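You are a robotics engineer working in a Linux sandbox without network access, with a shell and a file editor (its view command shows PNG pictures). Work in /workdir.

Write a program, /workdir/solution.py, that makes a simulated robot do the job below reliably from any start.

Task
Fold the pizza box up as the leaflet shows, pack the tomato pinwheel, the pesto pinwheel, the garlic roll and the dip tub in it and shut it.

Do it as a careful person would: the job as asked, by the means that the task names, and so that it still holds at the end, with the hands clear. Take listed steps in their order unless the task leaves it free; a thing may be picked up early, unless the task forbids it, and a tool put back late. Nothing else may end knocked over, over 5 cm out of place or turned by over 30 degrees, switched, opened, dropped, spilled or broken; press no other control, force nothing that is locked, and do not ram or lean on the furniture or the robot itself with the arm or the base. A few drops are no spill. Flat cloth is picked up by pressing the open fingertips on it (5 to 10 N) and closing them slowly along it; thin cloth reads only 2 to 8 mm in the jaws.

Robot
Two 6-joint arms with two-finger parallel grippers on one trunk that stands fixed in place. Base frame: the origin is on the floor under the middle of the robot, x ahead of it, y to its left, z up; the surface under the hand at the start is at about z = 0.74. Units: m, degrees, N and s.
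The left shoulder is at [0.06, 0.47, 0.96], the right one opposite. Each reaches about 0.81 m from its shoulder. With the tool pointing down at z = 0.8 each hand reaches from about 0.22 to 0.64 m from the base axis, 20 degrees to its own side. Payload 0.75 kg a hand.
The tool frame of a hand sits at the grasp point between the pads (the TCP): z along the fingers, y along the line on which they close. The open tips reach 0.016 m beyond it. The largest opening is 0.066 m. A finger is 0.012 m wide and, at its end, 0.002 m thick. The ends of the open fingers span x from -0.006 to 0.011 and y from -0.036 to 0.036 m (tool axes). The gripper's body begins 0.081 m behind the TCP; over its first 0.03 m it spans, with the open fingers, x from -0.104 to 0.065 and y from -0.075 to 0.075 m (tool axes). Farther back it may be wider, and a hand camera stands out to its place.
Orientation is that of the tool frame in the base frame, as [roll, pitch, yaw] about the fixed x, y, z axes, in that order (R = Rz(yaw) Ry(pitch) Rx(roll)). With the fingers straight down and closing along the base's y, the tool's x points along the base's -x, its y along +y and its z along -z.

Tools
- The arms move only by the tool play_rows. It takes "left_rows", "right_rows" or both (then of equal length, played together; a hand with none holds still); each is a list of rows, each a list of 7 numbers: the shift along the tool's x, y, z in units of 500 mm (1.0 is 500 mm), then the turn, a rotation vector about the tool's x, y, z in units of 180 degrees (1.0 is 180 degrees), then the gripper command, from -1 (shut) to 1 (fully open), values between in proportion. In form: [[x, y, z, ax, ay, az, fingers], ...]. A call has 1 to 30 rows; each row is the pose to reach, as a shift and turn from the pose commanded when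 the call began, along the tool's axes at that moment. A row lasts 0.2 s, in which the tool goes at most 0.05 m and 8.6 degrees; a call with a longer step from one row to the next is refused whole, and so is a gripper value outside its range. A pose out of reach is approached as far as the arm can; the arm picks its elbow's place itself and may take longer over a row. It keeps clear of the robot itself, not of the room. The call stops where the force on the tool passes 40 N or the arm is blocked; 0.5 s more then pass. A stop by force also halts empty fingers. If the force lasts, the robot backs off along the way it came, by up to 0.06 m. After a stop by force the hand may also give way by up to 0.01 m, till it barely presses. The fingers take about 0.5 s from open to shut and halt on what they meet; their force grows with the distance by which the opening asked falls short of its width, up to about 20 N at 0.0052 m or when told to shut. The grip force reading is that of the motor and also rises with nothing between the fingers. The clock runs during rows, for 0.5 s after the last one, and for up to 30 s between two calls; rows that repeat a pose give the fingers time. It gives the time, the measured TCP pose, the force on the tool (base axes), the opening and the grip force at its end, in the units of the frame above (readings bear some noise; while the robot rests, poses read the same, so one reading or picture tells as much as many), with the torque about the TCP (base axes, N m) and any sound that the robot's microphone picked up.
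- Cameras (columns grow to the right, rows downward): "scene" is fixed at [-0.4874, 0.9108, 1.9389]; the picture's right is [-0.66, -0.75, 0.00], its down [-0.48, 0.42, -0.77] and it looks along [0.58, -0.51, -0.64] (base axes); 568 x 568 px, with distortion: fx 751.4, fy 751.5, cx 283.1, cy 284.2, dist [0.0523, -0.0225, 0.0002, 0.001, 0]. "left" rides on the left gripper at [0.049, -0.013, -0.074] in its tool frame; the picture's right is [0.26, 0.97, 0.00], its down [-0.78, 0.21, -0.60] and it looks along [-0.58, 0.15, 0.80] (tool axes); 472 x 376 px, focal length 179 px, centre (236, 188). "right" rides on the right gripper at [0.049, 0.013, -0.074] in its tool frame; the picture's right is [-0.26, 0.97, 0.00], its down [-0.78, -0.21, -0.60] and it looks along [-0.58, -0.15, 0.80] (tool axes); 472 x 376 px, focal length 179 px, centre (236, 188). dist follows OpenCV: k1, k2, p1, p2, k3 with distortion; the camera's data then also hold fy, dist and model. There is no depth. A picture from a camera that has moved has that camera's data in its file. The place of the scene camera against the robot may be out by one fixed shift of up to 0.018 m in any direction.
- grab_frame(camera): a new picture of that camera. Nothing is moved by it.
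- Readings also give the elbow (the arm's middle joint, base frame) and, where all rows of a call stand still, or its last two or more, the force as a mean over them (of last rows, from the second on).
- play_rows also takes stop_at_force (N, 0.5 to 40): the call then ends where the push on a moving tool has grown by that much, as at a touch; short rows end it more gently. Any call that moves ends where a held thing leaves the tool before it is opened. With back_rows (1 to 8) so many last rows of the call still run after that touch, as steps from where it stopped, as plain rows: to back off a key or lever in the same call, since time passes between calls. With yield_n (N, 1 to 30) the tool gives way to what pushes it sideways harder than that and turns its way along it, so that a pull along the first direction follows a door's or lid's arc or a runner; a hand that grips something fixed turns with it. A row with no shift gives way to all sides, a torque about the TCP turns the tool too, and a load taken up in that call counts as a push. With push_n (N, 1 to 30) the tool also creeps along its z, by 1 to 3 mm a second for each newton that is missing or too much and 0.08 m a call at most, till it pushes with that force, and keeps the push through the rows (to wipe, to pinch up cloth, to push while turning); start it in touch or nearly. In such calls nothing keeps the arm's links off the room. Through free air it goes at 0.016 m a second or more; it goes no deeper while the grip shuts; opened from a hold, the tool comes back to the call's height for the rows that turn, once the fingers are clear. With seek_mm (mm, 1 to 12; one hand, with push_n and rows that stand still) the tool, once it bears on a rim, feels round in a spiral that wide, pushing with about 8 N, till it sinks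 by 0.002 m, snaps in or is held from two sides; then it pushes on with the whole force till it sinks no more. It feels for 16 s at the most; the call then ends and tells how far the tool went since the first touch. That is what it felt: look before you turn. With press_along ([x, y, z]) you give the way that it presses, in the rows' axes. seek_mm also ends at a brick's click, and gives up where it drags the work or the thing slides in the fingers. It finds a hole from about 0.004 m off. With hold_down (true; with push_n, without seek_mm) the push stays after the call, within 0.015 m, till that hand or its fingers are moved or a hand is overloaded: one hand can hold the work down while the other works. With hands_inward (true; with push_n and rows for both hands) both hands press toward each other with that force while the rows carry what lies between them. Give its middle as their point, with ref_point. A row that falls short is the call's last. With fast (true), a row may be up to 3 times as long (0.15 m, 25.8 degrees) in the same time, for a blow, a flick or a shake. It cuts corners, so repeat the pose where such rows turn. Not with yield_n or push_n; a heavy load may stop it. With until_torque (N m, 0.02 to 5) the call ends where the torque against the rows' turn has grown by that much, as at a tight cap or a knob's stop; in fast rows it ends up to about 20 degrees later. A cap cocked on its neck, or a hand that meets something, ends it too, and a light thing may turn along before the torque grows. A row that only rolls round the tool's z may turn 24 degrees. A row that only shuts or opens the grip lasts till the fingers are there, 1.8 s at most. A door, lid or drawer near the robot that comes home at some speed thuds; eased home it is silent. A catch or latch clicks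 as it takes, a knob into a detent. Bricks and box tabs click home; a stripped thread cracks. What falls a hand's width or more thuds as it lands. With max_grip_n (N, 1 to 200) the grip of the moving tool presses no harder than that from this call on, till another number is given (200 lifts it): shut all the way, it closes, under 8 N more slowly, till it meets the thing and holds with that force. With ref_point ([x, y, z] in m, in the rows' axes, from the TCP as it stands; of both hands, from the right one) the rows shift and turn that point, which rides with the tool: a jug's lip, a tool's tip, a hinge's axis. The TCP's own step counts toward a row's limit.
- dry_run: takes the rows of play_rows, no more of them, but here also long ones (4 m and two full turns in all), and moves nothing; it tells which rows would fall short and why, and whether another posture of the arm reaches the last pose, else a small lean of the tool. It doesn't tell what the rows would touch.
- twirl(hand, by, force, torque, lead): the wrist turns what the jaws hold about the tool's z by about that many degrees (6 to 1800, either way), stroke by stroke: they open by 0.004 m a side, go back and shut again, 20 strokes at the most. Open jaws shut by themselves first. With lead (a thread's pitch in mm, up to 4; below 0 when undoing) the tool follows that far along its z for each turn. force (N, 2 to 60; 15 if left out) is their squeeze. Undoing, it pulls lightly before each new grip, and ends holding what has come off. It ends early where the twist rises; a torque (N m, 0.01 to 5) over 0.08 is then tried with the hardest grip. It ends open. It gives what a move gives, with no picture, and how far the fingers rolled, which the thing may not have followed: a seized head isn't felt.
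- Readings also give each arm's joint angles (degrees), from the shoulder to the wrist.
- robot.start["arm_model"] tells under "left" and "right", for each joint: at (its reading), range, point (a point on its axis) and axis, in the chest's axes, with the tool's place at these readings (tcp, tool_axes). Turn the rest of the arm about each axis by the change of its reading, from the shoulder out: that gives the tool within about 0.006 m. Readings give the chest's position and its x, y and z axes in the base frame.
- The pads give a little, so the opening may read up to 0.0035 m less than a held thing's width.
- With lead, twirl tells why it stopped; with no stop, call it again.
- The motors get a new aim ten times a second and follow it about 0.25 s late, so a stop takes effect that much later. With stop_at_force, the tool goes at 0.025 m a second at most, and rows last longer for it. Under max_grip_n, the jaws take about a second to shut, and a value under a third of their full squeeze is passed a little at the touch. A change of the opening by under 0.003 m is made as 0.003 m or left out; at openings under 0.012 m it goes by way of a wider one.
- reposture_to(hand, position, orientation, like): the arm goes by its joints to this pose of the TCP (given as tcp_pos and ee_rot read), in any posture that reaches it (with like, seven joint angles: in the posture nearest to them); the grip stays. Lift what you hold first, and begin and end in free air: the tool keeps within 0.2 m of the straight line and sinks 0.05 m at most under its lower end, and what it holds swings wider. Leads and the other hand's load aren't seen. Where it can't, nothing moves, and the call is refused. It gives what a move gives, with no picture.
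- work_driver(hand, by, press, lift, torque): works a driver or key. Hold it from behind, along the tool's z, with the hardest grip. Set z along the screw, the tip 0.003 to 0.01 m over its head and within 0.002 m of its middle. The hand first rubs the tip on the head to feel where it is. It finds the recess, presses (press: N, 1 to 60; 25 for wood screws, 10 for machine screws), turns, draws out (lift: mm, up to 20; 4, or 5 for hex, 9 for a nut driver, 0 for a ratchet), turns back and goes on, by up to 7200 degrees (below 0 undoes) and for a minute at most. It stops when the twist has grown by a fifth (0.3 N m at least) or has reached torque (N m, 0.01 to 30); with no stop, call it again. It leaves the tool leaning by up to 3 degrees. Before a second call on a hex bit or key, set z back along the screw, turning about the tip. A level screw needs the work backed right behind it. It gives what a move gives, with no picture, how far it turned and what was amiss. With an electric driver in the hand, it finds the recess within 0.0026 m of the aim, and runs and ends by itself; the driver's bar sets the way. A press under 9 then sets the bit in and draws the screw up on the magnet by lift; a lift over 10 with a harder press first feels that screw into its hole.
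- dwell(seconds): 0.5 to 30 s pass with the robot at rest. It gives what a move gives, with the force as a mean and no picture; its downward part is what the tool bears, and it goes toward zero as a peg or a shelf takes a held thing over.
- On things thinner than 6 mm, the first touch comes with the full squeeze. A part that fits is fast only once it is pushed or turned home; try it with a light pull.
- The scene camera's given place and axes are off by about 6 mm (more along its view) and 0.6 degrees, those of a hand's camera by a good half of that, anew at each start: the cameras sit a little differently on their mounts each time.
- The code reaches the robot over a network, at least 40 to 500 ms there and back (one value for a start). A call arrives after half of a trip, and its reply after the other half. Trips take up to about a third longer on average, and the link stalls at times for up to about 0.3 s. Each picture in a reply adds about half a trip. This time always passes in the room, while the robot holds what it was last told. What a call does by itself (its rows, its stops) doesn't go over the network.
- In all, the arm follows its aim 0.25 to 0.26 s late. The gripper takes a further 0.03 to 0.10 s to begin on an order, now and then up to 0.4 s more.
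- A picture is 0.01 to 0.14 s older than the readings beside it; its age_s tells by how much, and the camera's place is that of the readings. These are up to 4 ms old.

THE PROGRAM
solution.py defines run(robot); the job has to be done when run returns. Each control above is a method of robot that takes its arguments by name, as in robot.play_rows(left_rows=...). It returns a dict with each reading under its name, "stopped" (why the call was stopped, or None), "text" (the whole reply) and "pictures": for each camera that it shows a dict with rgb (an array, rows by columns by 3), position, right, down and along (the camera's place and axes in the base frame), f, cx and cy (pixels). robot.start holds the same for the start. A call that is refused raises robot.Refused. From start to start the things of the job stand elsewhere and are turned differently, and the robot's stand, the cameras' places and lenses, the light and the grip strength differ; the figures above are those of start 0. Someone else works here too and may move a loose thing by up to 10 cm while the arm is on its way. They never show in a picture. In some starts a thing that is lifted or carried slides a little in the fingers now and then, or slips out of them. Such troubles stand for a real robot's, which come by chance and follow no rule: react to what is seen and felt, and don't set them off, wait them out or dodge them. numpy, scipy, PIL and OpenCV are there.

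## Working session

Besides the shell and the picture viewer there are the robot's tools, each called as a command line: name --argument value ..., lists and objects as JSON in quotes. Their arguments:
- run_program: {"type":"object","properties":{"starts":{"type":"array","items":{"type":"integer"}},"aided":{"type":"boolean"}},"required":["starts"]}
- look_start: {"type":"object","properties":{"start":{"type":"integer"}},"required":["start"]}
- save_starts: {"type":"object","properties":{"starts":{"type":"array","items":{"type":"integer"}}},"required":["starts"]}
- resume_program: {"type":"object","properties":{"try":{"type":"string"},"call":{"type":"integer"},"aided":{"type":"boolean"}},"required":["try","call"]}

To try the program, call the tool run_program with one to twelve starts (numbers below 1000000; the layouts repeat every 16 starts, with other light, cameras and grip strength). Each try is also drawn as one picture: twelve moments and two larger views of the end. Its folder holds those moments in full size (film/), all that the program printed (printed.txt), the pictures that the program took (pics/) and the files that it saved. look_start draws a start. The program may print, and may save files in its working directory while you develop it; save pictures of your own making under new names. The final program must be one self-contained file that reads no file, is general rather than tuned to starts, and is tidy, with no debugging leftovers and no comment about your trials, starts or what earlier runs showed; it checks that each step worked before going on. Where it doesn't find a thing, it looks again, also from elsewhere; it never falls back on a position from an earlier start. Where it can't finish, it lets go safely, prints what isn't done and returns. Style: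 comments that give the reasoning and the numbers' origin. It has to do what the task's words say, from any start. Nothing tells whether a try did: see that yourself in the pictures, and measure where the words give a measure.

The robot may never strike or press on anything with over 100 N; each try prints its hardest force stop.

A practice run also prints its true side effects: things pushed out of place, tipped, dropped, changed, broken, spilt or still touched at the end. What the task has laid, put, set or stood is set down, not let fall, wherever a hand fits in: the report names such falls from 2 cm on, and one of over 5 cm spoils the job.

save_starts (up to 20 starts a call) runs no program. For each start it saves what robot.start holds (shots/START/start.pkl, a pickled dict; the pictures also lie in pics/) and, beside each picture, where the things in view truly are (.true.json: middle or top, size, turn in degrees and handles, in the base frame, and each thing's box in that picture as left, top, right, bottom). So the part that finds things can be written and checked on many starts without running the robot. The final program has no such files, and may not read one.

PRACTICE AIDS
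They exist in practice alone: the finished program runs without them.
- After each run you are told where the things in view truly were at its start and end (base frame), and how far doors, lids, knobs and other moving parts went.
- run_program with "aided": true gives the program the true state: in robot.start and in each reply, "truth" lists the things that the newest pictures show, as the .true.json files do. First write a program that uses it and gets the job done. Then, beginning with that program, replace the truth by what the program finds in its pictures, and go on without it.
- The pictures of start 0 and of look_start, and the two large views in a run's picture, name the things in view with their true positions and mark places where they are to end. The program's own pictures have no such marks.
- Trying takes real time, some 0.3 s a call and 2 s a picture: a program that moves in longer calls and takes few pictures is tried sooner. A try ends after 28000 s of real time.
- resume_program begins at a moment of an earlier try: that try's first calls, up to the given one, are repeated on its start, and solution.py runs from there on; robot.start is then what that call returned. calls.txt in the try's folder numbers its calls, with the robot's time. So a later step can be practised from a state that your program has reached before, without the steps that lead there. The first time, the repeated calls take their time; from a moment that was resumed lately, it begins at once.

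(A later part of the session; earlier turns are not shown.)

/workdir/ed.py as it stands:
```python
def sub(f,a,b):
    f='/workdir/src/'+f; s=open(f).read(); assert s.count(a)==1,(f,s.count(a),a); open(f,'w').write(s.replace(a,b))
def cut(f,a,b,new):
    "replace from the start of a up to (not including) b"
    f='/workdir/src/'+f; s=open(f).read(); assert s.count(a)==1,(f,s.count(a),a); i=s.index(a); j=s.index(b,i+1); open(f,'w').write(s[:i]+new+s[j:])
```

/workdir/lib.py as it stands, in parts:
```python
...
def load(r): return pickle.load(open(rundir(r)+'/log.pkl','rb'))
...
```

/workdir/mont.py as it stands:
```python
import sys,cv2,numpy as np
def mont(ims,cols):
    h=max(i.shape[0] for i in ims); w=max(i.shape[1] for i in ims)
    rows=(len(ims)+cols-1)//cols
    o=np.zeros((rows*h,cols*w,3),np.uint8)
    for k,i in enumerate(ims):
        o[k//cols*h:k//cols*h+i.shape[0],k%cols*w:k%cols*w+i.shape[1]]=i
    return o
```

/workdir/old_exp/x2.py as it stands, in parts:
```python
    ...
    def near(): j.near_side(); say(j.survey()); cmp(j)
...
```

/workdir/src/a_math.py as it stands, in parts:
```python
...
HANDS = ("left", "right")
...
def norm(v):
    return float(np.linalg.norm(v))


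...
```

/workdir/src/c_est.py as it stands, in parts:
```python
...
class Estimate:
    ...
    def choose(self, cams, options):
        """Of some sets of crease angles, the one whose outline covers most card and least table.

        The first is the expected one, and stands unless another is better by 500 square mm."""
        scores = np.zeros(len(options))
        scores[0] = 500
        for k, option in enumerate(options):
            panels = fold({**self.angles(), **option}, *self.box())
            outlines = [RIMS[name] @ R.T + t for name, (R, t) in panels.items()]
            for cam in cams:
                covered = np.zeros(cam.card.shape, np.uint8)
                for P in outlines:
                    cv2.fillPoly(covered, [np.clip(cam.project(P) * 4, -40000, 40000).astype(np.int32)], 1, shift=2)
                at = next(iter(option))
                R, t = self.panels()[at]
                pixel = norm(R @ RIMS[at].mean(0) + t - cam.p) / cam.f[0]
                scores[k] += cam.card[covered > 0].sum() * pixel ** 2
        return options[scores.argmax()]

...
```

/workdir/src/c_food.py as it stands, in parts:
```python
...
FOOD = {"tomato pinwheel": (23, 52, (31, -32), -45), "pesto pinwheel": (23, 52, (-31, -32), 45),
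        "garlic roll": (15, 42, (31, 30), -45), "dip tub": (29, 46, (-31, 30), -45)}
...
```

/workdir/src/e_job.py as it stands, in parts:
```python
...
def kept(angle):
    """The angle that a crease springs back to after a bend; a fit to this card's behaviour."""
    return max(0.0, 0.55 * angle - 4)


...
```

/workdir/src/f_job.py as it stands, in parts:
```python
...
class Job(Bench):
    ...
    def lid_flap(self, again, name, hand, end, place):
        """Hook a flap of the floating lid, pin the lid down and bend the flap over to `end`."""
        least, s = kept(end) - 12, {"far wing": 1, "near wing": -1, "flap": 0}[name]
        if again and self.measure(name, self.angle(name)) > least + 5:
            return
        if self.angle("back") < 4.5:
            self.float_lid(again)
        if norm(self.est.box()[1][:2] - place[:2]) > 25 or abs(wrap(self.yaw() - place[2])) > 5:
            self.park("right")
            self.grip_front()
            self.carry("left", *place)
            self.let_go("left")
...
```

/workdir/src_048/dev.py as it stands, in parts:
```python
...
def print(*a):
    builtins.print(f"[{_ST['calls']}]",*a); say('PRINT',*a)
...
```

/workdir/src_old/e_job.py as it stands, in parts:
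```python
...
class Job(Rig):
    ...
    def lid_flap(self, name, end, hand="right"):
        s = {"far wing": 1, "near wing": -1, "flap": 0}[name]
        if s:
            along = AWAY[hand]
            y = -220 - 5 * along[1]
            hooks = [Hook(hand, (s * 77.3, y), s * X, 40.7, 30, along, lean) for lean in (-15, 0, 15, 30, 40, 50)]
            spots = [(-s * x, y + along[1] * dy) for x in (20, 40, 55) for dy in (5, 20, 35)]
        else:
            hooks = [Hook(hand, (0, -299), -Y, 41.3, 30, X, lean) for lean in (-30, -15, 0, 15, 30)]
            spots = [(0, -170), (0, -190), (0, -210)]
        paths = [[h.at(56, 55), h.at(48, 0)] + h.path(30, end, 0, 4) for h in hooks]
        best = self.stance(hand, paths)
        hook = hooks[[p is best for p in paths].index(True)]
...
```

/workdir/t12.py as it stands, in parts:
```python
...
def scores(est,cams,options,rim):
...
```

run_program --starts '[50,51,52,53,54,55,56,57]' --aided true

```text
start 50: the program ran to its end; ended at 914 s after 391 calls; force stops 0; side effects: none; picture: runs/063_start50/film.png
truly, at the start (base frame, m): pizza box middle [0.409, -0.041, 0.741], turned -171.0 degrees; tomato pinwheel middle [0.348, 0.283, 0.764], turned -73.0 degrees; pizza box inside top [0.409, -0.042, 0.743], turned -171.0 degrees; pesto pinwheel middle [0.42, 0.333, 0.764], turned 57.0 degrees; garlic roll middle [0.465, 0.257, 0.767], turned -103.0 degrees; dip tub middle [0.536, 0.307, 0.767], turned -103.0 degrees; pizza box right front ear middle [0.286, 0.053, 0.741], turned to -0.0 degrees (shut 90.0, open 0.0); pizza box right side middle [0.303, -0.058, 0.741], turned to 0.0 degrees (shut 90.0, open 0.0); pizza box front wall middle [0.391, 0.07, 0.741], turned to -0.0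 degrees (shut 90.0, open 0.0); pizza box wall top middle [0.386, 0.098, 0.741], turned to -0.0 degrees (shut 90.0, open 0.0); pizza box inner wall middle [0.382, 0.125, 0.741], turned to 0.0 degrees (shut 90.0, open 0.0); pizza box right back ear middle [0.321, -0.167, 0.741], turned to 0.0 degrees (shut 90.0, open 0.0); pizza box left front ear middle [0.496, 0.087, 0.741], turned to -0.0 degrees (shut 90.0, open 0.0); pizza box back wall middle [0.426, -0.151, 0.741], turned to -0.0 degrees (shut 90.0, open 0.0); pizza box left side middle [0.514, -0.024, 0.741], turned to 0.0 degrees (shut 90.0, open 0.0); serving board middle [0.441, 0.295, 0.746], turned -103.0 degrees
truly, at the end (base frame, m): pizza box middle [0.386, -0.022, 0.741], turned -176.0 degrees; pizza box inside top [0.386, -0.024, 0.743], turned -176.0 degrees; serving board middle [0.441, 0.295, 0.746], turned -103.0 degrees; pizza box right back ear middle [0.338, -0.108, 0.767], turned to 92.7 degrees (shut 90.0, open 0.0); pizza box back wall middle [0.392, -0.109, 0.767], turned to 87.9 degrees (shut 90.0, open 0.0); pizza box wall top middle [0.379, 0.061, 0.792], turned to 88.4 degrees (shut 90.0, open 0.0); pizza box front wall middle [0.379, 0.064, 0.767], turned to 89.4 degrees (shut 90.0, open 0.0); pizza box inner wall middle [0.38, 0.057, 0.767], turned to 90.8 degrees (shut 90.0, open 0.0); pizza box lid middle [0.386, -0.029, 0.79], turned to 92.8 degrees (shut 90.0, open 0.0); pizza box right lid wing middle [0.312, -0.032, 0.771], turned to 97.9 degrees (shut 90.0, open 0.0); pizza box right side middle [0.304, -0.028, 0.767], turned to 89.4 degrees (shut 90.0, open 0.0)
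truly, parts that move: pizza box right front ear turns from 90 (shut) to 0 (open) degrees: -0 at the start, -19.4 to 155.7 on the way, 89.6 at the end; pizza box right side turns from 90 (shut) to 0 (open) degrees: 0 at the start, -1.8 to 143.9 on the way, 89.4 at the end; pizza box front wall turns from 90 (shut) to 0 (open) degrees: -0 at the start, -0 to 90.8 on the way, 89.4 at the end; pizza box wall top turns from 90 (shut) to 0 (open) degrees: -0 at the start, -0 to 96.4 on the way, 88.4 at the end; pizza box inner wall turns from 90 (shut) to 0 (open) degrees: 0 at the start, 0 to 107.4 on the way, 90.8 at the end; pizza box right back ear turns from 90 (shut) to 0 (open) degrees: 0 at the start, -19.4 to 172 on the way, 92.7 at the end; pizza box left front ear turns from 90 (shut) to 0 (open) degrees: -0 at the start, -10 to 145.3 on the way, 89.6 at the end; pizza box back wall turns from 90 (shut) to 0 (open) degrees: -0 at the start, -0.5 to 90.7 on the way, 87.9 at the end
[391] The box is folded, packed and shut.

start 51: the program ran to its end; ended at 834 s after 418 calls; force stops 0; side effects: none; picture: runs/063_start51/film.png
truly, at the start (base frame, m): pizza box middle [0.412, -0.002, 0.741], turned 151.0 degrees; tomato pinwheel middle [0.387, 0.252, 0.764], turned -62.0 degrees; pizza box inside top [0.411, -0.003, 0.743], turned 151.0 degrees; pesto pinwheel middle [0.449, 0.314, 0.764], turned 68.0 degrees; garlic roll middle [0.507, 0.248, 0.767], turned -92.0 degrees; dip tub middle [0.567, 0.31, 0.767], turned -92.0 degrees; pizza box right side middle [0.319, 0.051, 0.741], turned to -0.0 degrees (shut 90.0, open 0.0); pizza box right back ear middle [0.265, -0.047, 0.741], turned to 0.0 degrees (shut 90.0, open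 0.0); pizza box back wall middle [0.357, -0.099, 0.741], turned to -0.0 degrees (shut 90.0, open 0.0); pizza box right front ear middle [0.374, 0.149, 0.741], turned to -0.0 degrees (shut 90.0, open 0.0); pizza box right lid wing middle [0.219, -0.148, 0.741], turned to 0.0 degrees (shut 90.0, open 0.0); pizza box front wall middle [0.467, 0.096, 0.741], turned to -0.0 degrees (shut 90.0, open 0.0); pizza box lid middle [0.305, -0.192, 0.741], turned to -0.0 degrees (shut 90.0, open 0.0); pizza box wall top middle [0.48, 0.121, 0.741], turned to -0.0 degrees (shut 90.0, open 0.0); pizza box left side middle [0.505, -0.054, 0.741], turned to -0.0 degrees (shut 90.0, open 0.0); serving board middle [0.476, 0.281, 0.746], turned -92.0 degrees
truly, at the end (base frame, m): pizza box middle [0.397, -0.025, 0.741], turned -175.0 degrees; pizza box inside top [0.397, -0.026, 0.743], turned -175.0 degrees; serving board middle [0.476, 0.281, 0.746], turned -92.0 degrees; pizza box right back ear middle [0.351, -0.111, 0.767], turned to 91.4 degrees (shut 90.0, open 0.0); pizza box back wall middle [0.405, -0.112, 0.767], turned to 87.6 degrees (shut 90.0, open 0.0); pizza box wall top middle [0.39, 0.059, 0.792], turned to 88.7 degrees (shut 90.0, open 0.0); pizza box front wall middle [0.39, 0.062, 0.767], turned to 89.4 degrees (shut 90.0, open 0.0); pizza box lid flap middle [0.391, 0.05, 0.774], turned to 88.3 degrees (shut 90.0, open 0.0); pizza box lid middle [0.398, -0.032, 0.793], turned to 91.3 degrees (shut 90.0, open 0.0); pizza box right lid wing middle [0.323, -0.034, 0.774], turned to 96.5 degrees (shut 90.0, open 0.0); pizza box right side middle [0.316, -0.031, 0.767], turned to 89.4 degrees (shut 90.0, open 0.0)
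truly, parts that move: pizza box right side turns from 90 (shut) to 0 (open) degrees: -0 at the start, -2.3 to 143.7 on the way, 89.4 at the end; pizza box right back ear turns from 90 (shut) to 0 (open) degrees: 0 at the start, -19.4 to 172 on the way, 91.4 at the end; pizza box back wall turns from 90 (shut) to 0 (open) degrees: -0 at the start, -0.7 to 90.6 on the way, 87.6 at the end; pizza box right front ear turns from 90 (shut) to 0 (open) degrees: -0 at the start, -19.5 to 155.9 on the way, 89.6 at the end; pizza box right lid wing turns from 90 (shut) to 0 (open) degrees: 0 at the start, 0 to 172 on the way, 96.5 at the end; pizza box front wall turns from 90 (shut) to 0 (open) degrees: -0 at the start, -0 to 91.2 on the way, 89.4 at the end; pizza box lid turns from 90 (shut) to 0 (open) degrees: -0 at the start, -2.2 to 91.3 on the way, 91.3 at the end; pizza box wall top turns from 90 (shut) to 0 (open) degrees: -0 at the start, -0.1 to 96.8 on the way, 88.7 at the end
[418] The box is folded, packed and shut.

start 52: the program ran to its end; ended at 848 s after 415 calls; force stops 0; side effects: none; picture: runs/063_start52/film.png
truly, at the start (base frame, m): pizza box middle [0.476, -0.06, 0.741], turned -162.0 degrees; tomato pinwheel middle [0.427, 0.258, 0.764], turned -46.0 degrees; pizza box inside top [0.477, -0.062, 0.743], turned -162.0 degrees; pesto pinwheel middle [0.47, 0.335, 0.764], turned 84.0 degrees; garlic roll middle [0.543, 0.287, 0.767], turned -76.0 degrees; dip tub middle [0.584, 0.363, 0.767], turned -76.0 degrees; serving board middle [0.505, 0.31, 0.746], turned -76.0 degrees; pizza box right front ear middle [0.34, 0.013, 0.741], turned to -0.0 degrees (shut 90.0, open 0.0); pizza box right side middle [0.375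, -0.094, 0.741], turned to 0.0 degrees (shut 90.0, open 0.0); pizza box front wall middle [0.441, 0.046, 0.741], turned to -0.0 degrees (shut 90.0, open 0.0); pizza box wall top middle [0.432, 0.073, 0.741], turned to -0.0 degrees (shut 90.0, open 0.0); pizza box inner wall middle [0.424, 0.099, 0.741], turned to 0.0 degrees (shut 90.0, open 0.0); pizza box right back ear middle [0.409, -0.199, 0.741], turned to 0.0 degrees (shut 90.0, open 0.0); pizza box left front ear middle [0.542, 0.08, 0.741], turned to -0.0 degrees (shut 90.0, open 0.0); pizza box left side middle [0.577, -0.027, 0.741], turned to 0.0 degrees (shut 90.0, open 0.0); pizza box back wall middle [0.511, -0.167, 0.741], turned to -0.0 degrees (shut 90.0, open 0.0)
truly, at the end (base frame, m): pizza box middle [0.393, -0.028, 0.741], turned -176.0 degrees; pizza box inside top [0.393, -0.03, 0.743], turned -176.0 degrees; serving board middle [0.505, 0.31, 0.746], turned -76.0 degrees; pizza box right back ear middle [0.346, -0.115, 0.767], turned to 90.6 degrees (shut 90.0, open 0.0); pizza box back wall middle [0.4, -0.116, 0.767], turned to 87.5 degrees (shut 90.0, open 0.0); pizza box wall top middle [0.387, 0.055, 0.792], turned to 88.7 degrees (shut 90.0, open 0.0); pizza box front wall middle [0.387, 0.058, 0.767], turned to 89.4 degrees (shut 90.0, open 0.0); pizza box lid flap middle [0.388, 0.047, 0.774], turned to 88.2 degrees (shut 90.0, open 0.0); pizza box inner wall middle [0.387, 0.051, 0.767], turned to 90.5 degrees (shut 90.0, open 0.0); pizza box lid middle [0.394, -0.035, 0.793], turned to 91.3 degrees (shut 90.0, open 0.0); pizza box right lid wing middle [0.319, -0.037, 0.774], turned to 96.5 degrees (shut 90.0, open 0.0); pizza box right side middle [0.312, -0.034, 0.767],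 turned to 89.4 degrees (shut 90.0, open 0.0)
truly, parts that move: pizza box right front ear turns from 90 (shut) to 0 (open) degrees: -0 at the start, -15.7 to 156.1 on the way, 89.6 at the end; pizza box right side turns from 90 (shut) to 0 (open) degrees: 0 at the start, -1.6 to 142.3 on the way, 89.4 at the end; pizza box front wall turns from 90 (shut) to 0 (open) degrees: -0 at the start, -0 to 91.3 on the way, 89.4 at the end; pizza box wall top turns from 90 (shut) to 0 (open) degrees: -0 at the start, -0 to 96.6 on the way, 88.7 at the end; pizza box inner wall turns from 90 (shut) to 0 (open) degrees: 0 at the start, 0 to 111.3 on the way, 90.5 at the end; pizza box right back ear turns from 90 (shut) to 0 (open) degrees: 0 at the start, -15.6 to 172 on the way, 90.6 at the end; pizza box left front ear turns from 90 (shut) to 0 (open) degrees: -0 at the start, -7.2 to 150 on the way, 89.6 at the end; pizza box left side turns from 90 (shut) to 0 (open) degrees: 0 at the start, 0 to 138.2 on the way, 89.4 at the end
[322] packing the pesto pinwheel: stopped in row 6 (left hand): the held thing left the tool; the commanded pose is now the measured one
[415] The box is folded, packed and shut.

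start 53: the program ran to its end; ended at 897 s after 389 calls; force stops 0; side effects: none; picture: runs/063_start53/film.png
truly, at the start (base frame, m): pizza box middle [0.449, -0.02, 0.741], turned -170.0 degrees; tomato pinwheel middle [0.366, 0.259, 0.764], turned -57.0 degrees; pizza box inside top [0.449, -0.022, 0.743], turned -170.0 degrees; pesto pinwheel middle [0.423, 0.325, 0.764], turned 73.0 degrees; garlic roll middle [0.486, 0.264, 0.767], turned -87.0 degrees; dip tub middle [0.541, 0.331, 0.767], turned -87.0 degrees; pizza box right side middle [0.344, -0.039, 0.741], turned to 0.0 degrees (shut 90.0, open 0.0); pizza box right back ear middle [0.364, -0.149, 0.741], turned to 0.0 degrees (shut 90.0, open 0.0); pizza box right front ear middle [0.324, 0.071, 0.741], turned to -0.0 degrees (shut 90.0, open 0.0); pizza box back wall middle [0.469, -0.13, 0.741], turned to -0.0 degrees (shut 90.0, open 0.0); pizza box front wall middle [0.429, 0.09, 0.741], turned to -0.0 degrees (shut 90.0, open 0.0); serving board middle [0.453, 0.295, 0.746], turned -87.0 degrees; pizza box wall top middle [0.424, 0.118, 0.741], turned to -0.0 degrees (shut 90.0, open 0.0); pizza box inner wall middle [0.419, 0.145, 0.741], turned to 0.0 degrees (shut 90.0, open 0.0); pizza box left side middle [0.554, -0.001, 0.741], turned to 0.0 degrees (shut 90.0, open 0.0); pizza box right lid wing middle [0.393, -0.255, 0.741], turned to 0.0 degrees (shut 90.0, open 0.0)
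truly, at the end (base frame, m): pizza box middle [0.394, -0.027, 0.741], turned -176.0 degrees; pizza box inside top [0.395, -0.028, 0.743], turned -176.0 degrees; serving board middle [0.453, 0.295, 0.746], turned -87.0 degrees; pizza box right back ear middle [0.346, -0.113, 0.767], turned to 90.1 degrees (shut 90.0, open 0.0); pizza box back wall middle [0.4, -0.114, 0.767], turned to 87.6 degrees (shut 90.0, open 0.0); pizza box wall top middle [0.389, 0.057, 0.792], turned to 88.5 degrees (shut 90.0, open 0.0); pizza box front wall middle [0.389, 0.06, 0.767], turned to 89.4 degrees (shut 90.0, open 0.0); pizza box lid flap middle [0.389, 0.049, 0.769], turned to 86.6 degrees (shut 90.0, open 0.0); pizza box lid middle [0.395, -0.034, 0.79], turned to 93.2 degrees (shut 90.0, open 0.0); pizza box right lid wing middle [0.321, -0.036, 0.771], turned to 98.0 degrees (shut 90.0, open 0.0); pizza box right side middle [0.313, -0.032, 0.767], turned to 89.4 degrees (shut 90.0, open 0.0)
truly, parts that move: pizza box right side turns from 90 (shut) to 0 (open) degrees: 0 at the start, -6.7 to 142.8 on the way, 89.4 at the end; pizza box right back ear turns from 90 (shut) to 0 (open) degrees: 0 at the start, -16.7 to 172 on the way, 90.1 at the end; pizza box right front ear turns from 90 (shut) to 0 (open) degrees: -0 at the start, -16.8 to 148.4 on the way, 89.6 at the end; pizza box back wall turns from 90 (shut) to 0 (open) degrees: -0 at the start, -2.1 to 90.6 on the way, 87.6 at the end; pizza box front wall turns from 90 (shut) to 0 (open) degrees: -0 at the start, -0 to 91.3 on the way, 89.4 at the end; pizza box wall top turns from 90 (shut) to 0 (open) degrees: -0 at the start, -0 to 96.7 on the way, 88.5 at the end; pizza box inner wall turns from 90 (shut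) to 0 (open) degrees: 0 at the start, 0 to 108.9 on the way, 90.7 at the end; pizza box left side turns from 90 (shut) to 0 (open) degrees: 0 at the start, 0 to 140 on the way, 89.4 at the end
[389] The box is folded, packed and shut.

start 54: the program ran to its end; ended at 844 s after 405 calls; force stops 0; side effects: none; picture: runs/063_start54/film.png
truly, at the start (base frame, m): pizza box middle [0.475, -0.066, 0.741], turned -164.0 degrees; tomato pinwheel middle [0.419, 0.239, 0.764], turned -63.0 degrees; pizza box inside top [0.476, -0.068, 0.743], turned -164.0 degrees; pesto pinwheel middle [0.482, 0.299, 0.764], turned 67.0 degrees; garlic roll middle [0.539, 0.232, 0.767], turned -93.0 degrees; dip tub middle [0.6, 0.293, 0.767], turned -93.0 degrees; pizza box right front ear middle [0.341, 0.012, 0.741], turned to -0.0 degrees (shut 90.0, open 0.0); pizza box right side middle [0.373, -0.096, 0.741], turned to 0.0 degrees (shut 90.0, open 0.0); pizza box front wall middle [0.444, 0.041, 0.741], turned to -0.0 degrees (shut 90.0, open 0.0); pizza box wall top middle [0.436, 0.069, 0.741], turned to -0.0 degrees (shut 90.0, open 0.0); pizza box inner wall middle [0.428, 0.095, 0.741], turned to 0.0 degrees (shut 90.0, open 0.0); pizza box right back ear middle [0.404, -0.203, 0.741], turned to 0.0 degrees (shut 90.0, open 0.0); serving board middle [0.508, 0.266, 0.746], turned -93.0 degrees; pizza box back wall middle [0.506, -0.173, 0.741], turned to -0.0 degrees (shut 90.0, open 0.0); pizza box left front ear middle [0.546, 0.072, 0.741], turned to -0.0 degrees (shut 90.0, open 0.0); pizza box left side middle [0.578, -0.036, 0.741], turned to 0.0 degrees (shut 90.0, open 0.0)
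truly, at the end (base frame, m): pizza box middle [0.398, -0.026, 0.741], turned -175.0 degrees; pizza box inside top [0.398, -0.028, 0.743], turned -175.0 degrees; serving board middle [0.508, 0.266, 0.746], turned -93.0 degrees; pizza box right back ear middle [0.351, -0.113, 0.767], turned to 91.6 degrees (shut 90.0, open 0.0); pizza box back wall middle [0.405, -0.114, 0.767], turned to 87.6 degrees (shut 90.0, open 0.0); pizza box wall top middle [0.391, 0.057, 0.792], turned to 89.9 degrees (shut 90.0, open 0.0); pizza box front wall middle [0.391, 0.06, 0.767], turned to 89.4 degrees (shut 90.0, open 0.0); pizza box inner wall middle [0.392, 0.053, 0.767], turned to 89.3 degrees (shut 90.0, open 0.0); pizza box lid flap middle [0.392, 0.049, 0.773], turned to 88.1 degrees (shut 90.0, open 0.0); pizza box lid middle [0.398, -0.033, 0.793], turned to 91.5 degrees (shut 90.0, open 0.0); pizza box right lid wing middle [0.324, -0.036, 0.773], turned to 96.9 degrees (shut 90.0, open 0.0); pizza box right side middle [0.316, -0.033, 0.767], turned to 89.4 degrees (shut 90.0, open 0.0)
truly, parts that move: pizza box right front ear turns from 90 (shut) to 0 (open) degrees: -0 at the start, -18.9 to 156.1 on the way, 89.6 at the end; pizza box right side turns from 90 (shut) to 0 (open) degrees: 0 at the start, -3.1 to 143.3 on the way, 89.4 at the end; pizza box front wall turns from 90 (shut) to 0 (open) degrees: -0 at the start, -0 to 90.7 on the way, 89.4 at the end; pizza box wall top turns from 90 (shut) to 0 (open) degrees: -0 at the start, -0 to 97.6 on the way, 89.9 at the end; pizza box inner wall turns from 90 (shut) to 0 (open) degrees: 0 at the start, 0 to 109.2 on the way, 89.3 at the end; pizza box right back ear turns from 90 (shut) to 0 (open) degrees: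 0 at the start, -18.8 to 172 on the way, 91.6 at the end; pizza box back wall turns from 90 (shut) to 0 (open) degrees: -0 at the start, -1.6 to 90.6 on the way, 87.6 at the end; pizza box left front ear turns from 90 (shut) to 0 (open) degrees: -0 at the start, -9.9 to 143.5 on the way, 89.6 at the end
[405] The box is folded, packed and shut.

start 55: the program ran to its end; ended at 964 s after 404 calls; force stops 0; side effects: none; picture: runs/063_start55/film.png
truly, at the start (base frame, m): pizza box middle [0.43, -0.008, 0.741], turned 141.0 degrees; tomato pinwheel middle [0.336, 0.286, 0.764], turned -58.0 degrees; pizza box inside top [0.429, -0.01, 0.743], turned 141.0 degrees; pesto pinwheel middle [0.394, 0.352, 0.764], turned 72.0 degrees; garlic roll middle [0.456, 0.29, 0.767], turned -88.0 degrees; dip tub middle [0.512, 0.356, 0.767], turned -88.0 degrees; pizza box right back ear middle [0.277, -0.027, 0.741], turned to 0.0 degrees (shut 90.0, open 0.0); pizza box right side middle [0.348, 0.059, 0.741], turned to 0.0 degrees (shut 90.0, open 0.0); pizza box back wall middle [0.359, -0.095, 0.741], turned to -0.0 degrees (shut 90.0, open 0.0); pizza box right lid wing middle [0.215, -0.119, 0.741], turned to 0.0 degrees (shut 90.0, open 0.0); serving board middle [0.423, 0.321, 0.746], turned -88.0 degrees; pizza box lid middle [0.292, -0.177, 0.741], turned to -0.0 degrees (shut 90.0, open 0.0); pizza box right front ear middle [0.419, 0.146, 0.741], turned to -0.0 degrees (shut 90.0, open 0.0); pizza box front wall middle [0.501, 0.078, 0.741], turned to -0.0 degrees (shut 90.0, open 0.0); pizza box left back ear middle [0.442, -0.162, 0.741], turned to 0.0 degrees (shut 90.0, open 0.0); pizza box left side middle [0.513, -0.076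, 0.741], turned to -0.0 degrees (shut 90.0, open 0.0)
truly, at the end (base frame, m): pizza box middle [0.391, -0.02, 0.741], turned -176.0 degrees; pizza box inside top [0.391, -0.021, 0.743], turned -176.0 degrees; serving board middle [0.423, 0.321, 0.746], turned -88.0 degrees; pizza box right back ear middle [0.343, -0.106, 0.767], turned to 91.4 degrees (shut 90.0, open 0.0); pizza box back wall middle [0.397, -0.107, 0.767], turned to 87.6 degrees (shut 90.0, open 0.0); pizza box wall top middle [0.386, 0.064, 0.792], turned to 88.5 degrees (shut 90.0, open 0.0); pizza box front wall middle [0.385, 0.067, 0.767], turned to 89.4 degrees (shut 90.0, open 0.0); pizza box lid flap middle [0.386, 0.055, 0.773], turned to 88.0 degrees (shut 90.0, open 0.0); pizza box lid middle [0.392, -0.027, 0.793], turned to 91.6 degrees (shut 90.0, open 0.0); pizza box right lid wing middle [0.317, -0.028, 0.773], turned to 97.9 degrees (shut 90.0, open 0.0); pizza box right side middle [0.31, -0.025, 0.767], turned to 89.5 degrees (shut 90.0, open 0.0)
truly, parts that move: pizza box right back ear turns from 90 (shut) to 0 (open) degrees: 0 at the start, -21 to 172 on the way, 91.4 at the end; pizza box right side turns from 90 (shut) to 0 (open) degrees: 0 at the start, -6.7 to 144.1 on the way, 89.5 at the end; pizza box back wall turns from 90 (shut) to 0 (open) degrees: -0 at the start, -0.9 to 90.7 on the way, 87.6 at the end; pizza box right lid wing turns from 90 (shut) to 0 (open) degrees: 0 at the start, 0 to 172 on the way, 97.9 at the end; pizza box lid turns from 90 (shut) to 0 (open) degrees: -0 at the start, -1.8 to 91.6 on the way, 91.6 at the end; pizza box right front ear turns from 90 (shut) to 0 (open) degrees: -0 at the start, -21.1 to 155 on the way, 89.6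 at the end; pizza box front wall turns from 90 (shut) to 0 (open) degrees: -0 at the start, -0 to 91.2 on the way, 89.4 at the end; pizza box left back ear turns from 90 (shut) to 0 (open) degrees: 0 at the start, -13.7 to 172 on the way, 91.8 at the end
[404] The box is folded, packed and shut.

start 56: the program ran to its end; ended at 860 s after 412 calls; force stops 0; side effects: none; picture: runs/063_start56/film.png
truly, at the start (base frame, m): pizza box middle [0.45, -0.045, 0.741], turned 150.0 degrees; tomato pinwheel middle [0.393, 0.277, 0.764], turned -64.0 degrees; pizza box inside top [0.449, -0.047, 0.743], turned 150.0 degrees; pesto pinwheel middle [0.457, 0.337, 0.764], turned 66.0 degrees; garlic roll middle [0.513, 0.269, 0.767], turned -94.0 degrees; dip tub middle [0.575, 0.329, 0.767], turned -94.0 degrees; pizza box right side middle [0.358, 0.009, 0.741], turned to 0.0 degrees (shut 90.0, open 0.0); pizza box right back ear middle [0.302, -0.087, 0.741], turned to 0.0 degrees (shut 90.0, open 0.0); pizza box back wall middle [0.393, -0.142, 0.741], turned to -0.0 degrees (shut 90.0, open 0.0); pizza box right front ear middle [0.415, 0.106, 0.741], turned to -0.0 degrees (shut 90.0, open 0.0); pizza box right lid wing middle [0.255, -0.187, 0.741], turned to 0.0 degrees (shut 90.0, open 0.0); serving board middle [0.483, 0.303, 0.746], turned -94.0 degrees; pizza box lid middle [0.34, -0.233, 0.741], turned to 0.0 degrees (shut 90.0, open 0.0); pizza box front wall middle [0.507, 0.051, 0.741], turned to -0.0 degrees (shut 90.0, open 0.0); pizza box wall top middle [0.521, 0.076, 0.741], turned to -0.0 degrees (shut 90.0, open 0.0); pizza box left side middle [0.542, -0.099, 0.741], turned to -0.0 degrees (shut 90.0, open 0.0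)
truly, at the end (base frame, m): pizza box middle [0.392, -0.02, 0.741], turned -175.0 degrees; pizza box inside top [0.393, -0.022, 0.743], turned -175.0 degrees; serving board middle [0.483, 0.303, 0.746], turned -94.0 degrees; pizza box right back ear middle [0.346, -0.107, 0.767], turned to 91.7 degrees (shut 90.0, open 0.0); pizza box back wall middle [0.4, -0.108, 0.767], turned to 87.6 degrees (shut 90.0, open 0.0); pizza box wall top middle [0.385, 0.063, 0.792], turned to 88.4 degrees (shut 90.0, open 0.0); pizza box front wall middle [0.385, 0.066, 0.767], turned to 89.4 degrees (shut 90.0, open 0.0); pizza box lid flap middle [0.386, 0.055, 0.773], turned to 87.9 degrees (shut 90.0, open 0.0); pizza box lid middle [0.393, -0.027, 0.792], turned to 91.7 degrees (shut 90.0, open 0.0); pizza box right lid wing middle [0.319, -0.031, 0.773], turned to 97.4 degrees (shut 90.0, open 0.0); pizza box right side middle [0.311, -0.028, 0.767], turned to 89.4 degrees (shut 90.0, open 0.0)
truly, parts that move: pizza box right side turns from 90 (shut) to 0 (open) degrees: 0 at the start, -4.7 to 142.9 on the way, 89.4 at the end; pizza box right back ear turns from 90 (shut) to 0 (open) degrees: 0 at the start, -17.2 to 172 on the way, 91.7 at the end; pizza box back wall turns from 90 (shut) to 0 (open) degrees: -0 at the start, -0.8 to 90.6 on the way, 87.6 at the end; pizza box right front ear turns from 90 (shut) to 0 (open) degrees: -0 at the start, -17.2 to 156.5 on the way, 89.6 at the end; pizza box right lid wing turns from 90 (shut) to 0 (open) degrees: 0 at the start, 0 to 172 on the way, 97.4 at the end; pizza box lid turns from 90 (shut) to 0 (open) degrees: 0 at the start, -1.7 to 91.7 on the way, 91.7 at the end; pizza box front wall turns from 90 (shut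) to 0 (open) degrees: -0 at the start, -0 to 91.2 on the way, 89.4 at the end; pizza box wall top turns from 90 (shut) to 0 (open) degrees: -0 at the start, -0 to 97.2 on the way, 88.4 at the end
[412] The box is folded, packed and shut.

start 57: the program ran to its end; ended at 888 s after 420 calls; force stops 0; side effects: none; picture: runs/063_start57/film.png
truly, at the start (base frame, m): pizza box middle [0.394, -0.04, 0.741], turned 166.0 degrees; tomato pinwheel middle [0.487, 0.24, 0.764], turned -57.0 degrees; pizza box inside top [0.393, -0.042, 0.743], turned 166.0 degrees; pesto pinwheel middle [0.543, 0.307, 0.764], turned 73.0 degrees; garlic roll middle [0.607, 0.247, 0.767], turned -87.0 degrees; dip tub middle [0.661, 0.314, 0.767], turned -87.0 degrees; serving board middle [0.573, 0.277, 0.746], turned -87.0 degrees; pizza box right side middle [0.29, -0.014, 0.741], turned to -0.0 degrees (shut 90.0, open 0.0); pizza box inner wall middle [0.435, 0.123, 0.741], turned to -0.0 degrees (shut 90.0, open 0.0); pizza box wall top middle [0.428, 0.096, 0.741], turned to -0.0 degrees (shut 90.0, open 0.0); pizza box back wall middle [0.366, -0.148, 0.741], turned to -0.0 degrees (shut 90.0, open 0.0); pizza box front wall middle [0.421, 0.068, 0.741], turned to -0.0 degrees (shut 90.0, open 0.0); pizza box right back ear middle [0.263, -0.122, 0.741], turned to 0.0 degrees (shut 90.0, open 0.0); pizza box right front ear middle [0.318, 0.095, 0.741], turned to -0.0 degrees (shut 90.0, open 0.0); pizza box left side middle [0.497, -0.066, 0.741], turned to -0.0 degrees (shut 90.0, open 0.0); pizza box left back ear middle [0.469, -0.174, 0.741], turned to 0.0 degrees (shut 90.0, open 0.0)
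truly, at the end (base frame, m): pizza box middle [0.39, -0.026, 0.741], turned -176.0 degrees; pizza box inside top [0.39, -0.027, 0.743], turned -176.0 degrees; pizza box right back ear middle [0.342, -0.112, 0.767], turned to 92.1 degrees (shut 90.0, open 0.0); serving board middle [0.573, 0.277, 0.746], turned -87.0 degrees; pizza box back wall middle [0.396, -0.113, 0.767], turned to 87.8 degrees (shut 90.0, open 0.0); pizza box wall top middle [0.383, 0.058, 0.792], turned to 89.6 degrees (shut 90.0, open 0.0); pizza box front wall middle [0.383, 0.061, 0.767], turned to 89.4 degrees (shut 90.0, open 0.0); pizza box lid flap middle [0.384, 0.05, 0.771], turned to 87.4 degrees (shut 90.0, open 0.0); pizza box lid middle [0.39, -0.032, 0.791], turned to 92.3 degrees (shut 90.0, open 0.0); pizza box right lid wing middle [0.315, -0.035, 0.772], turned to 96.5 degrees (shut 90.0, open 0.0); pizza box right side middle [0.308, -0.032, 0.767], turned to 89.4 degrees (shut 90.0, open 0.0)
truly, parts that move: pizza box right side turns from 90 (shut) to 0 (open) degrees: -0 at the start, -1.8 to 143.9 on the way, 89.4 at the end; pizza box inner wall turns from 90 (shut) to 0 (open) degrees: -0 at the start, -0 to 110.6 on the way, 89.6 at the end; pizza box wall top turns from 90 (shut) to 0 (open) degrees: -0 at the start, -0.1 to 98 on the way, 89.6 at the end; pizza box back wall turns from 90 (shut) to 0 (open) degrees: -0 at the start, -0.7 to 90.6 on the way, 87.8 at the end; pizza box front wall turns from 90 (shut) to 0 (open) degrees: -0 at the start, -0 to 90.8 on the way, 89.4 at the end; pizza box right back ear turns from 90 (shut) to 0 (open) degrees: 0 at the start, -20.6 to 172 on the way, 92.1 at the end; pizza box right front ear turns from 90 (shut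) to 0 (open) degrees: -0 at the start, -20.6 to 155.9 on the way, 89.6 at the end; pizza box left side turns from 90 (shut) to 0 (open) degrees: -0 at the start, -0 to 136 on the way, 89.4 at the end
[420] The box is folded, packed and shut.
```

```bash
cd /workdir && python3 - <<'E'
from ed import *
sub('c_est.py','''        The first is the expected one, and stands unless another is better by 500 square mm."""''','''        A rim as wide as the estimate's error, 2.5 mm, doesn't count against any. The first set is
        the expected one, and stands unless another is better by 500 square mm."""''')
sub('c_est.py','''                scores[k] += cam.card[covered > 0].sum() * pixel ** 2
''','''                rim = np.ones((2 * round(2.5 / pixel) + 1,) * 2)
                scores[k] += pixel ** 2 * (np.sum(cam.card[cv2.dilate(covered, rim) > 0] > 0)
                                           - np.sum(cam.card[cv2.erode(covered, rim) > 0] < 0))
''')
sub('f_job.py','''        least, s = kept(end) - 12, {"far wing": 1, "near wing": -1, "flap": 0}[name]
''','''        s = {"far wing": 1, "near wing": -1, "flap": 0}[name]
        # The wings have to find their way in by themselves; the flap is pushed in later.
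        least = kept(end) - (12 if s else 28)
''')
E
OMP_NUM_THREADS=1 python3 t11.py 062_start49 305 flap 64.75 | tail -4; ./lg.sh 063_start52 300 380 170
```

```text
{'flap': 64.75}
scene (218, 260) 64.8
left (45, 69) 64.7
right (37, 46) 64.4
[304]    survey est [424.1  58.7 -12.3] err [1.1 3.7 0.7] fw=92/98 nbe=89/92 nw=109/97
[305] seek_food<pack l9 w=66.0 F=7  
[306]    food tomato pinwheel [427. 264. 752.] err [0. 6.]
[307] pack l7 w=66.0 F=6  
[308]    food tomato pinwheel [428. 263. 752.] err [1. 5.]
[309] pack l8 w=66.0 F=3  
[310] pack l4 w=52.1 F=4  
[311] pack l23 w=52.1 F=15 
[312] pack l12 w=52.1 F=3 
[313] pack l2 w=61.2 F=4  
[314] pack l7 w=64.2 F=5  
[315] == done packing the tomato pinwheel t 655.0 front=89 top=89 inner=90 back=8 flap=62 far=89 ffe=90 fbe=93 fw=98 near=89 nfe=90 nbe=92 nw=97
[316] seek_food<pack l18 w=64.2 F=8  
[317]    food pesto pinwheel [470. 339. 752.] err [0. 4.]
[318] pack l9 w=64.2 F=9  
[319]    food pesto pinwheel [470. 340. 752.] err [0. 5.]
[320] pack l8 w=64.2 F=3  
[321] pack l4 w=52.1 F=5  
[322] pack l28 w=26.6 F=3  !! stopped in row 6 (left hand): the held thing left the tool;
[322] PRINT packing the pesto pinwheel: stopped in row 6 (left hand): the held thing left the tool;
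[333]    survey est [423.9  59.1 -12.3] err [0.9 4.1 0.7] fw=92/98 nbe=88/92 nw=110/97
[334] seek_food<pack l9 w=65.8 F=7  
[335]    food pesto pinwheel [471. 341. 752.] err [0. 5.]
[336] pack l9 w=65.8 F=8  
[337]    food pesto pinwheel [471. 342. 752.] err [0. 6.]
[338] pack l8 w=65.8 F=3  
[339] pack l4 w=51.5 F=7 
[340] pack l28 w=51.5 F=12 
[341] pack l12 w=51.7 F=9 
[342] pack l2 w=60.5 F=7  
[343] pack l7 w=63.6 F=4  
[344] == done packing the pesto pinwheel t 706.3 front=89 top=89 inner=90 back=8 flap=62 far=89 ffe=90 fbe=93 fw=98 near=89 nfe=90 nbe=92 nw=97
[345] seek_food<pack l14 w=63.6 F=9  
[346]    food garlic roll [544. 292. 752.] err [1. 5.]
[347] pack l14 w=63.6 F=11  
[348]    food garlic roll [542. 293. 752.] err [-1.  6.]
[349] pack l8 w=63.6 F=3  
[350] pack l4 w=45.1 F=7  
[351] pack l22 w=40.9 F=14 
[352] pack l12 w=40.9 F=7 
[353] pack l2 w=51.0 F=3  
[354] pack l7 w=66.0 F=8  
[355] == done packing the garlic roll t 730.6 front=89 top=89 inner=90 back=8 flap=62 far=89 ffe=90 fbe=93 fw=98 near=89 nfe=90 nbe=92 nw=97
[356] seek_food<pack l16 w=66.0 F=9  
[357]    food dip tub [582. 368. 752.] err [-2.  5.]
[358] pack l15 w=66.0 F=12  
[359]    food dip tub [583. 370. 752.] err [-1.  7.]
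[360] pack l8 w=66.0 F=4  
[361] pack l4 w=46.6 F=5  
[362] pack l29 w=46.6 F=12 
[363] pack l12 w=46.6 F=5 
[364] pack l2 w=55.7 F=4  
[365] pack l7 w=65.8 F=5  
[366] == done packing the dip tub t 757.2 front=89 top=89 inner=90 back=8 flap=62 far=89 ffe=90 fbe=93 fw=98 near=89 nfe=90 nbe=92 nw=97
[367] pinch<grip_far l15 w=37.6 F=4  
[370]    survey est [423.7  59.3 -12.2] err [1.7 3.3 0.8] fw=92/98 nbe=88/92 nw=110/97
[371] pinch<grip_far l12 w=2.0 F=14  
[372] carry<raise_lid l13 w=1.8 F=11 pizza=[395,-37,742,3] 
[373] upright<raise_lid l2 w=1.8 F=12  
[374] square_ears<raise_lid r16 w=66.0 F=8  
[377]    survey est [397.1 -32.6   4.4] err [2.1 4.4 0.4] fw=93/98 nbe=88/92 nw=110/97
[378] square_ears<raise_lid r14 w=66.0 F=9 nbe=110 fbe=109 
[379] square_ears<raise_lid r10 w=66.0 F=6 nbe=93 fbe=94 
[380] raise_lid<shut r18 w=49.9 F=3  
```

View /workdir/runs/063_start52/film.png

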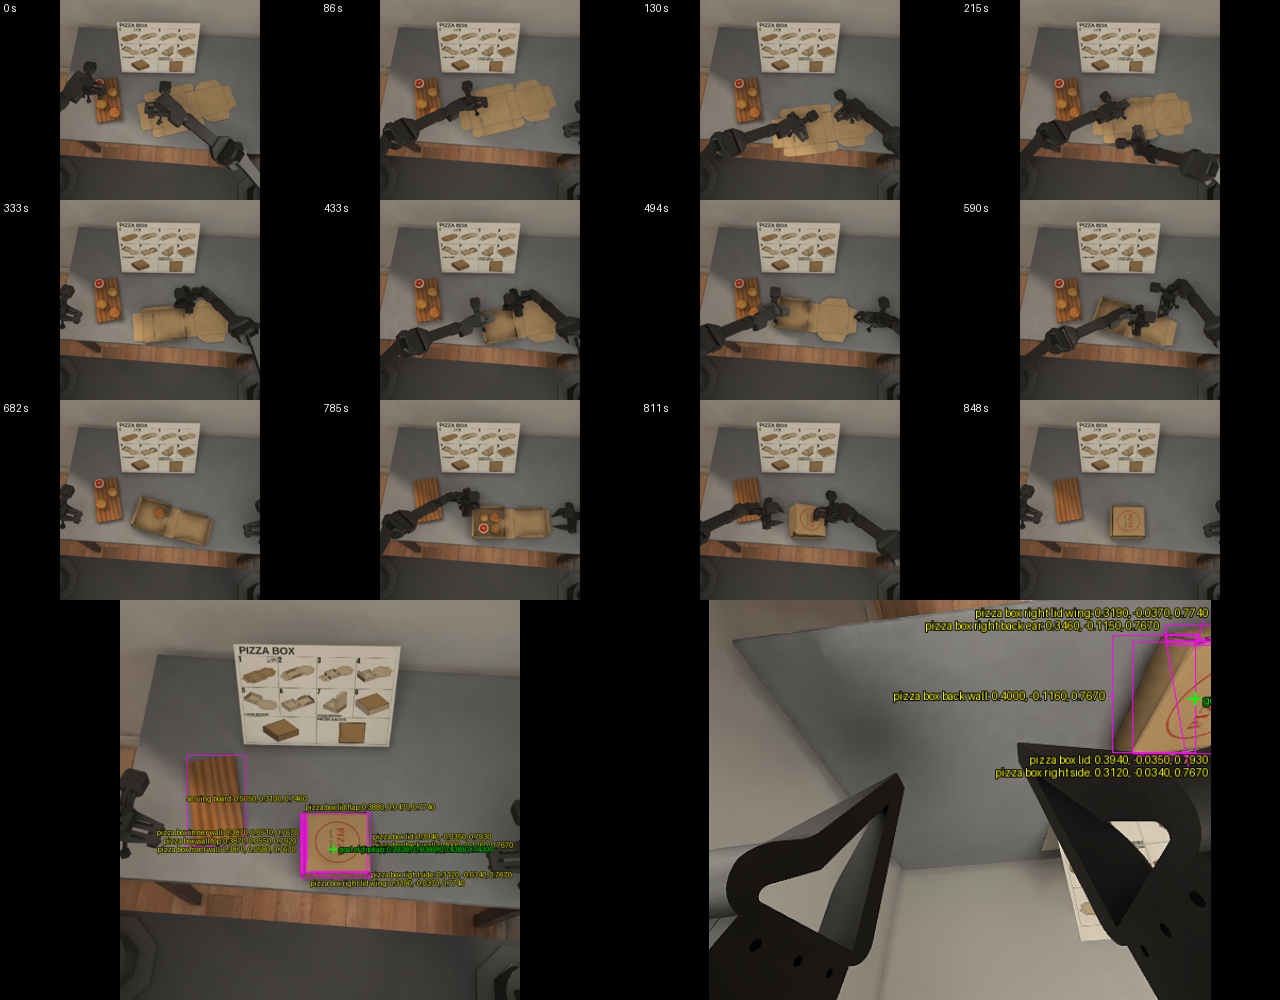

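```bash
cd /workdir && cat > t13.py <<'E'
"things that moved while no hand was near"
from lib import *
for run in sys.argv[1:]:
  for d in sorted(glob.glob(f'runs/{run}*')):
    try: L=pickle.load(open(d+'/log.pkl','rb'))
    except Exception: continue
    last={}; out=[]; near={}
    for e in L:
        tips=[np.array(e[h+'_tcp_pos'])*1000 for h in HANDS if h+'_tcp_pos' in e]
        for t in e.get('truth',[]) or []:
            n=t['name']
            if n in FOOD or n in('pizza box','serving board'):
                p=np.array(t['centre'])*1000
                if n in last and norm(p-last[n])>8 and n not in near: out.append((e['call'],n,last[n].round().tolist(),p.round().tolist())); 
                last[n]=p
        for n,p in last.items():
            if any(t[2]<775 and norm((t-p)[:2])<(250 if n=='pizza box' else 45) for t in tips) and n!='serving board': near[n]=1
    print(d[5:],len(L),out)
E
OMP_NUM_THREADS=1 python3 t13.py 05 06 | grep -v '\[\]$'; ls runs | wc -l; du -sh runs; df -h . | tail -1
```

```text
054_start23 41 [(446, 'pizza box', [427.0, 61.0, 742.0], [395.0, -27.0, 742.0]), (446, 'tomato pinwheel', [451.0, 19.0, 755.0], [430.0, -59.0, 755.0]), (446, 'pesto pinwheel', [388.0, 36.0, 756.0], [365.0, -63.0, 755.0]), (446, 'garlic roll', [464.0, 81.0, 758.0], [424.0, 4.0, 758.0]), (446, 'dip tub', [404.0, 97.0, 758.0], [361.0, 0.0, 758.0])]
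056_start33 398 [(321, 'tomato pinwheel', [369.0, 251.0, 764.0], [451.0, 17.0, 821.0]), (322, 'tomato pinwheel', [451.0, 17.0, 821.0], [451.0, 18.0, 755.0])]
056_start35 408 [(357, 'dip tub', [567.0, 310.0, 767.0], [525.0, 292.0, 767.0]), (358, 'dip tub', [525.0, 292.0, 767.0], [507.0, 284.0, 767.0])]
057_start38 25 [(214, 'pizza box', [387.0, -88.0, 741.0], [422.0, -32.0, 743.0])]
059_start41 391 [(312, 'tomato pinwheel', [486.0, 238.0, 764.0], [443.0, 17.0, 822.0]), (313, 'tomato pinwheel', [443.0, 17.0, 822.0], [443.0, 17.0, 755.0])]
059_start42 535 [(315, 'tomato pinwheel', [396.0, 335.0, 764.0], [452.0, 19.0, 821.0]), (316, 'tomato pinwheel', [452.0, 19.0, 821.0], [450.0, 17.0, 755.0])]
059_start44 392 [(342, 'dip tub', [505.0, 317.0, 767.0], [448.0, 267.0, 767.0])]
059_start46 465 [(388, 'tomato pinwheel', [379.0, 229.0, 764.0], [455.0, 14.0, 822.0]), (389, 'tomato pinwheel', [455.0, 14.0, 822.0], [454.0, 14.0, 755.0])]
059_start47 447 [(364, 'tomato pinwheel', [395.0, 278.0, 764.0], [458.0, 14.0, 823.0]), (365, 'tomato pinwheel', [458.0, 14.0, 823.0], [457.0, 13.0, 755.0]), (394, 'dip tub', [585.0, 299.0, 767.0], [530.0, 274.0, 767.0]), (395, 'dip tub', [530.0, 274.0, 767.0], [511.0, 265.0, 767.0])]
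060_start42 95 [(315, 'tomato pinwheel', [397.0, 335.0, 764.0], [451.0, 21.0, 821.0]), (316, 'tomato pinwheel', [451.0, 21.0, 821.0], [449.0, 19.0, 755.0])]
061_start42 59 [(358, 'pizza box', [428.0, 61.0, 742.0], [398.0, -28.0, 742.0]), (358, 'tomato pinwheel', [451.0, 17.0, 755.0], [432.0, -63.0, 755.0]), (358, 'pesto pinwheel', [390.0, 29.0, 755.0], [371.0, -69.0, 755.0]), (358, 'garlic roll', [465.0, 80.0, 758.0], [428.0, 1.0, 758.0]), (358, 'dip tub', [403.0, 94.0, 758.0], [365.0, -4.0, 758.0]), (365, 'tomato pinwheel', [432.0, -64.0, 755.0], [437.0, -41.0, 755.0]), (365, 'pesto pinwheel', [370.0, -71.0, 755.0], [364.0, -50.0, 755.0]), (365, 'garlic roll', [427.0, 0.0, 758.0], [426.0, 10.0, 758.0]), (388, 'pizza box', [397.0, -27.0, 741.0], [398.0, -36.0, 741.0]), (388, 'tomato pinwheel', [436.0, -40.0, 755.0], [437.0, -49.0, 755.0]), (388, 'garlic roll', [425.0, 11.0, 758.0], [426.0, 2.0, 758.0]), (388, 'dip tub', [363.0, -2.0, 758.0], [364.0, -10.0, 758.0]), (390, 'pizza box', [398.0, -37.0, 741.0], [402.0, -28.0, 741.0]), (390, 'tomato pinwheel', [437.0, -50.0, 755.0], [442.0, -40.0, 755.0]), (390, 'pesto pinwheel', [364.0, -60.0, 755.0], [368.0, -51.0, 755.0]), (390, 'garlic roll', [426.0, 1.0, 758.0], [430.0, 11.0, 758.0]), (390, 'dip tub', [364.0, -11.0, 758.0], [368.0, -3.0, 758.0]), (391, 'tomato pinwheel', [442.0, -40.0, 755.0], [446.0, -48.0, 755.0])]
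063_start51 418 [(331, 'tomato pinwheel', [384.0, 249.0, 764.0], [447.0, 16.0, 823.0]), (332, 'tomato pinwheel', [447.0, 16.0, 823.0], [446.0, 16.0, 755.0])]
063_start52 415 [(362, 'dip tub', [584.0, 363.0, 767.0], [399.0, 91.0, 824.0]), (363, 'dip tub', [399.0, 91.0, 824.0], [398.0, 90.0, 758.0])]
063_start54 405 [(316, 'tomato pinwheel', [417.0, 237.0, 764.0], [451.0, 15.0, 822.0]), (317, 'tomato pinwheel', [451.0, 15.0, 822.0], [450.0, 15.0, 755.0]), (323, 'pesto pinwheel', [482.0, 299.0, 764.0], [428.0, 297.0, 764.0])]
063_start57 420 [(358, 'dip tub', [661.0, 314.0, 767.0], [595.0, 305.0, 767.0])]
91
3.6G	runs
/dev/vda        252G  5.1G   77G   7% /
```

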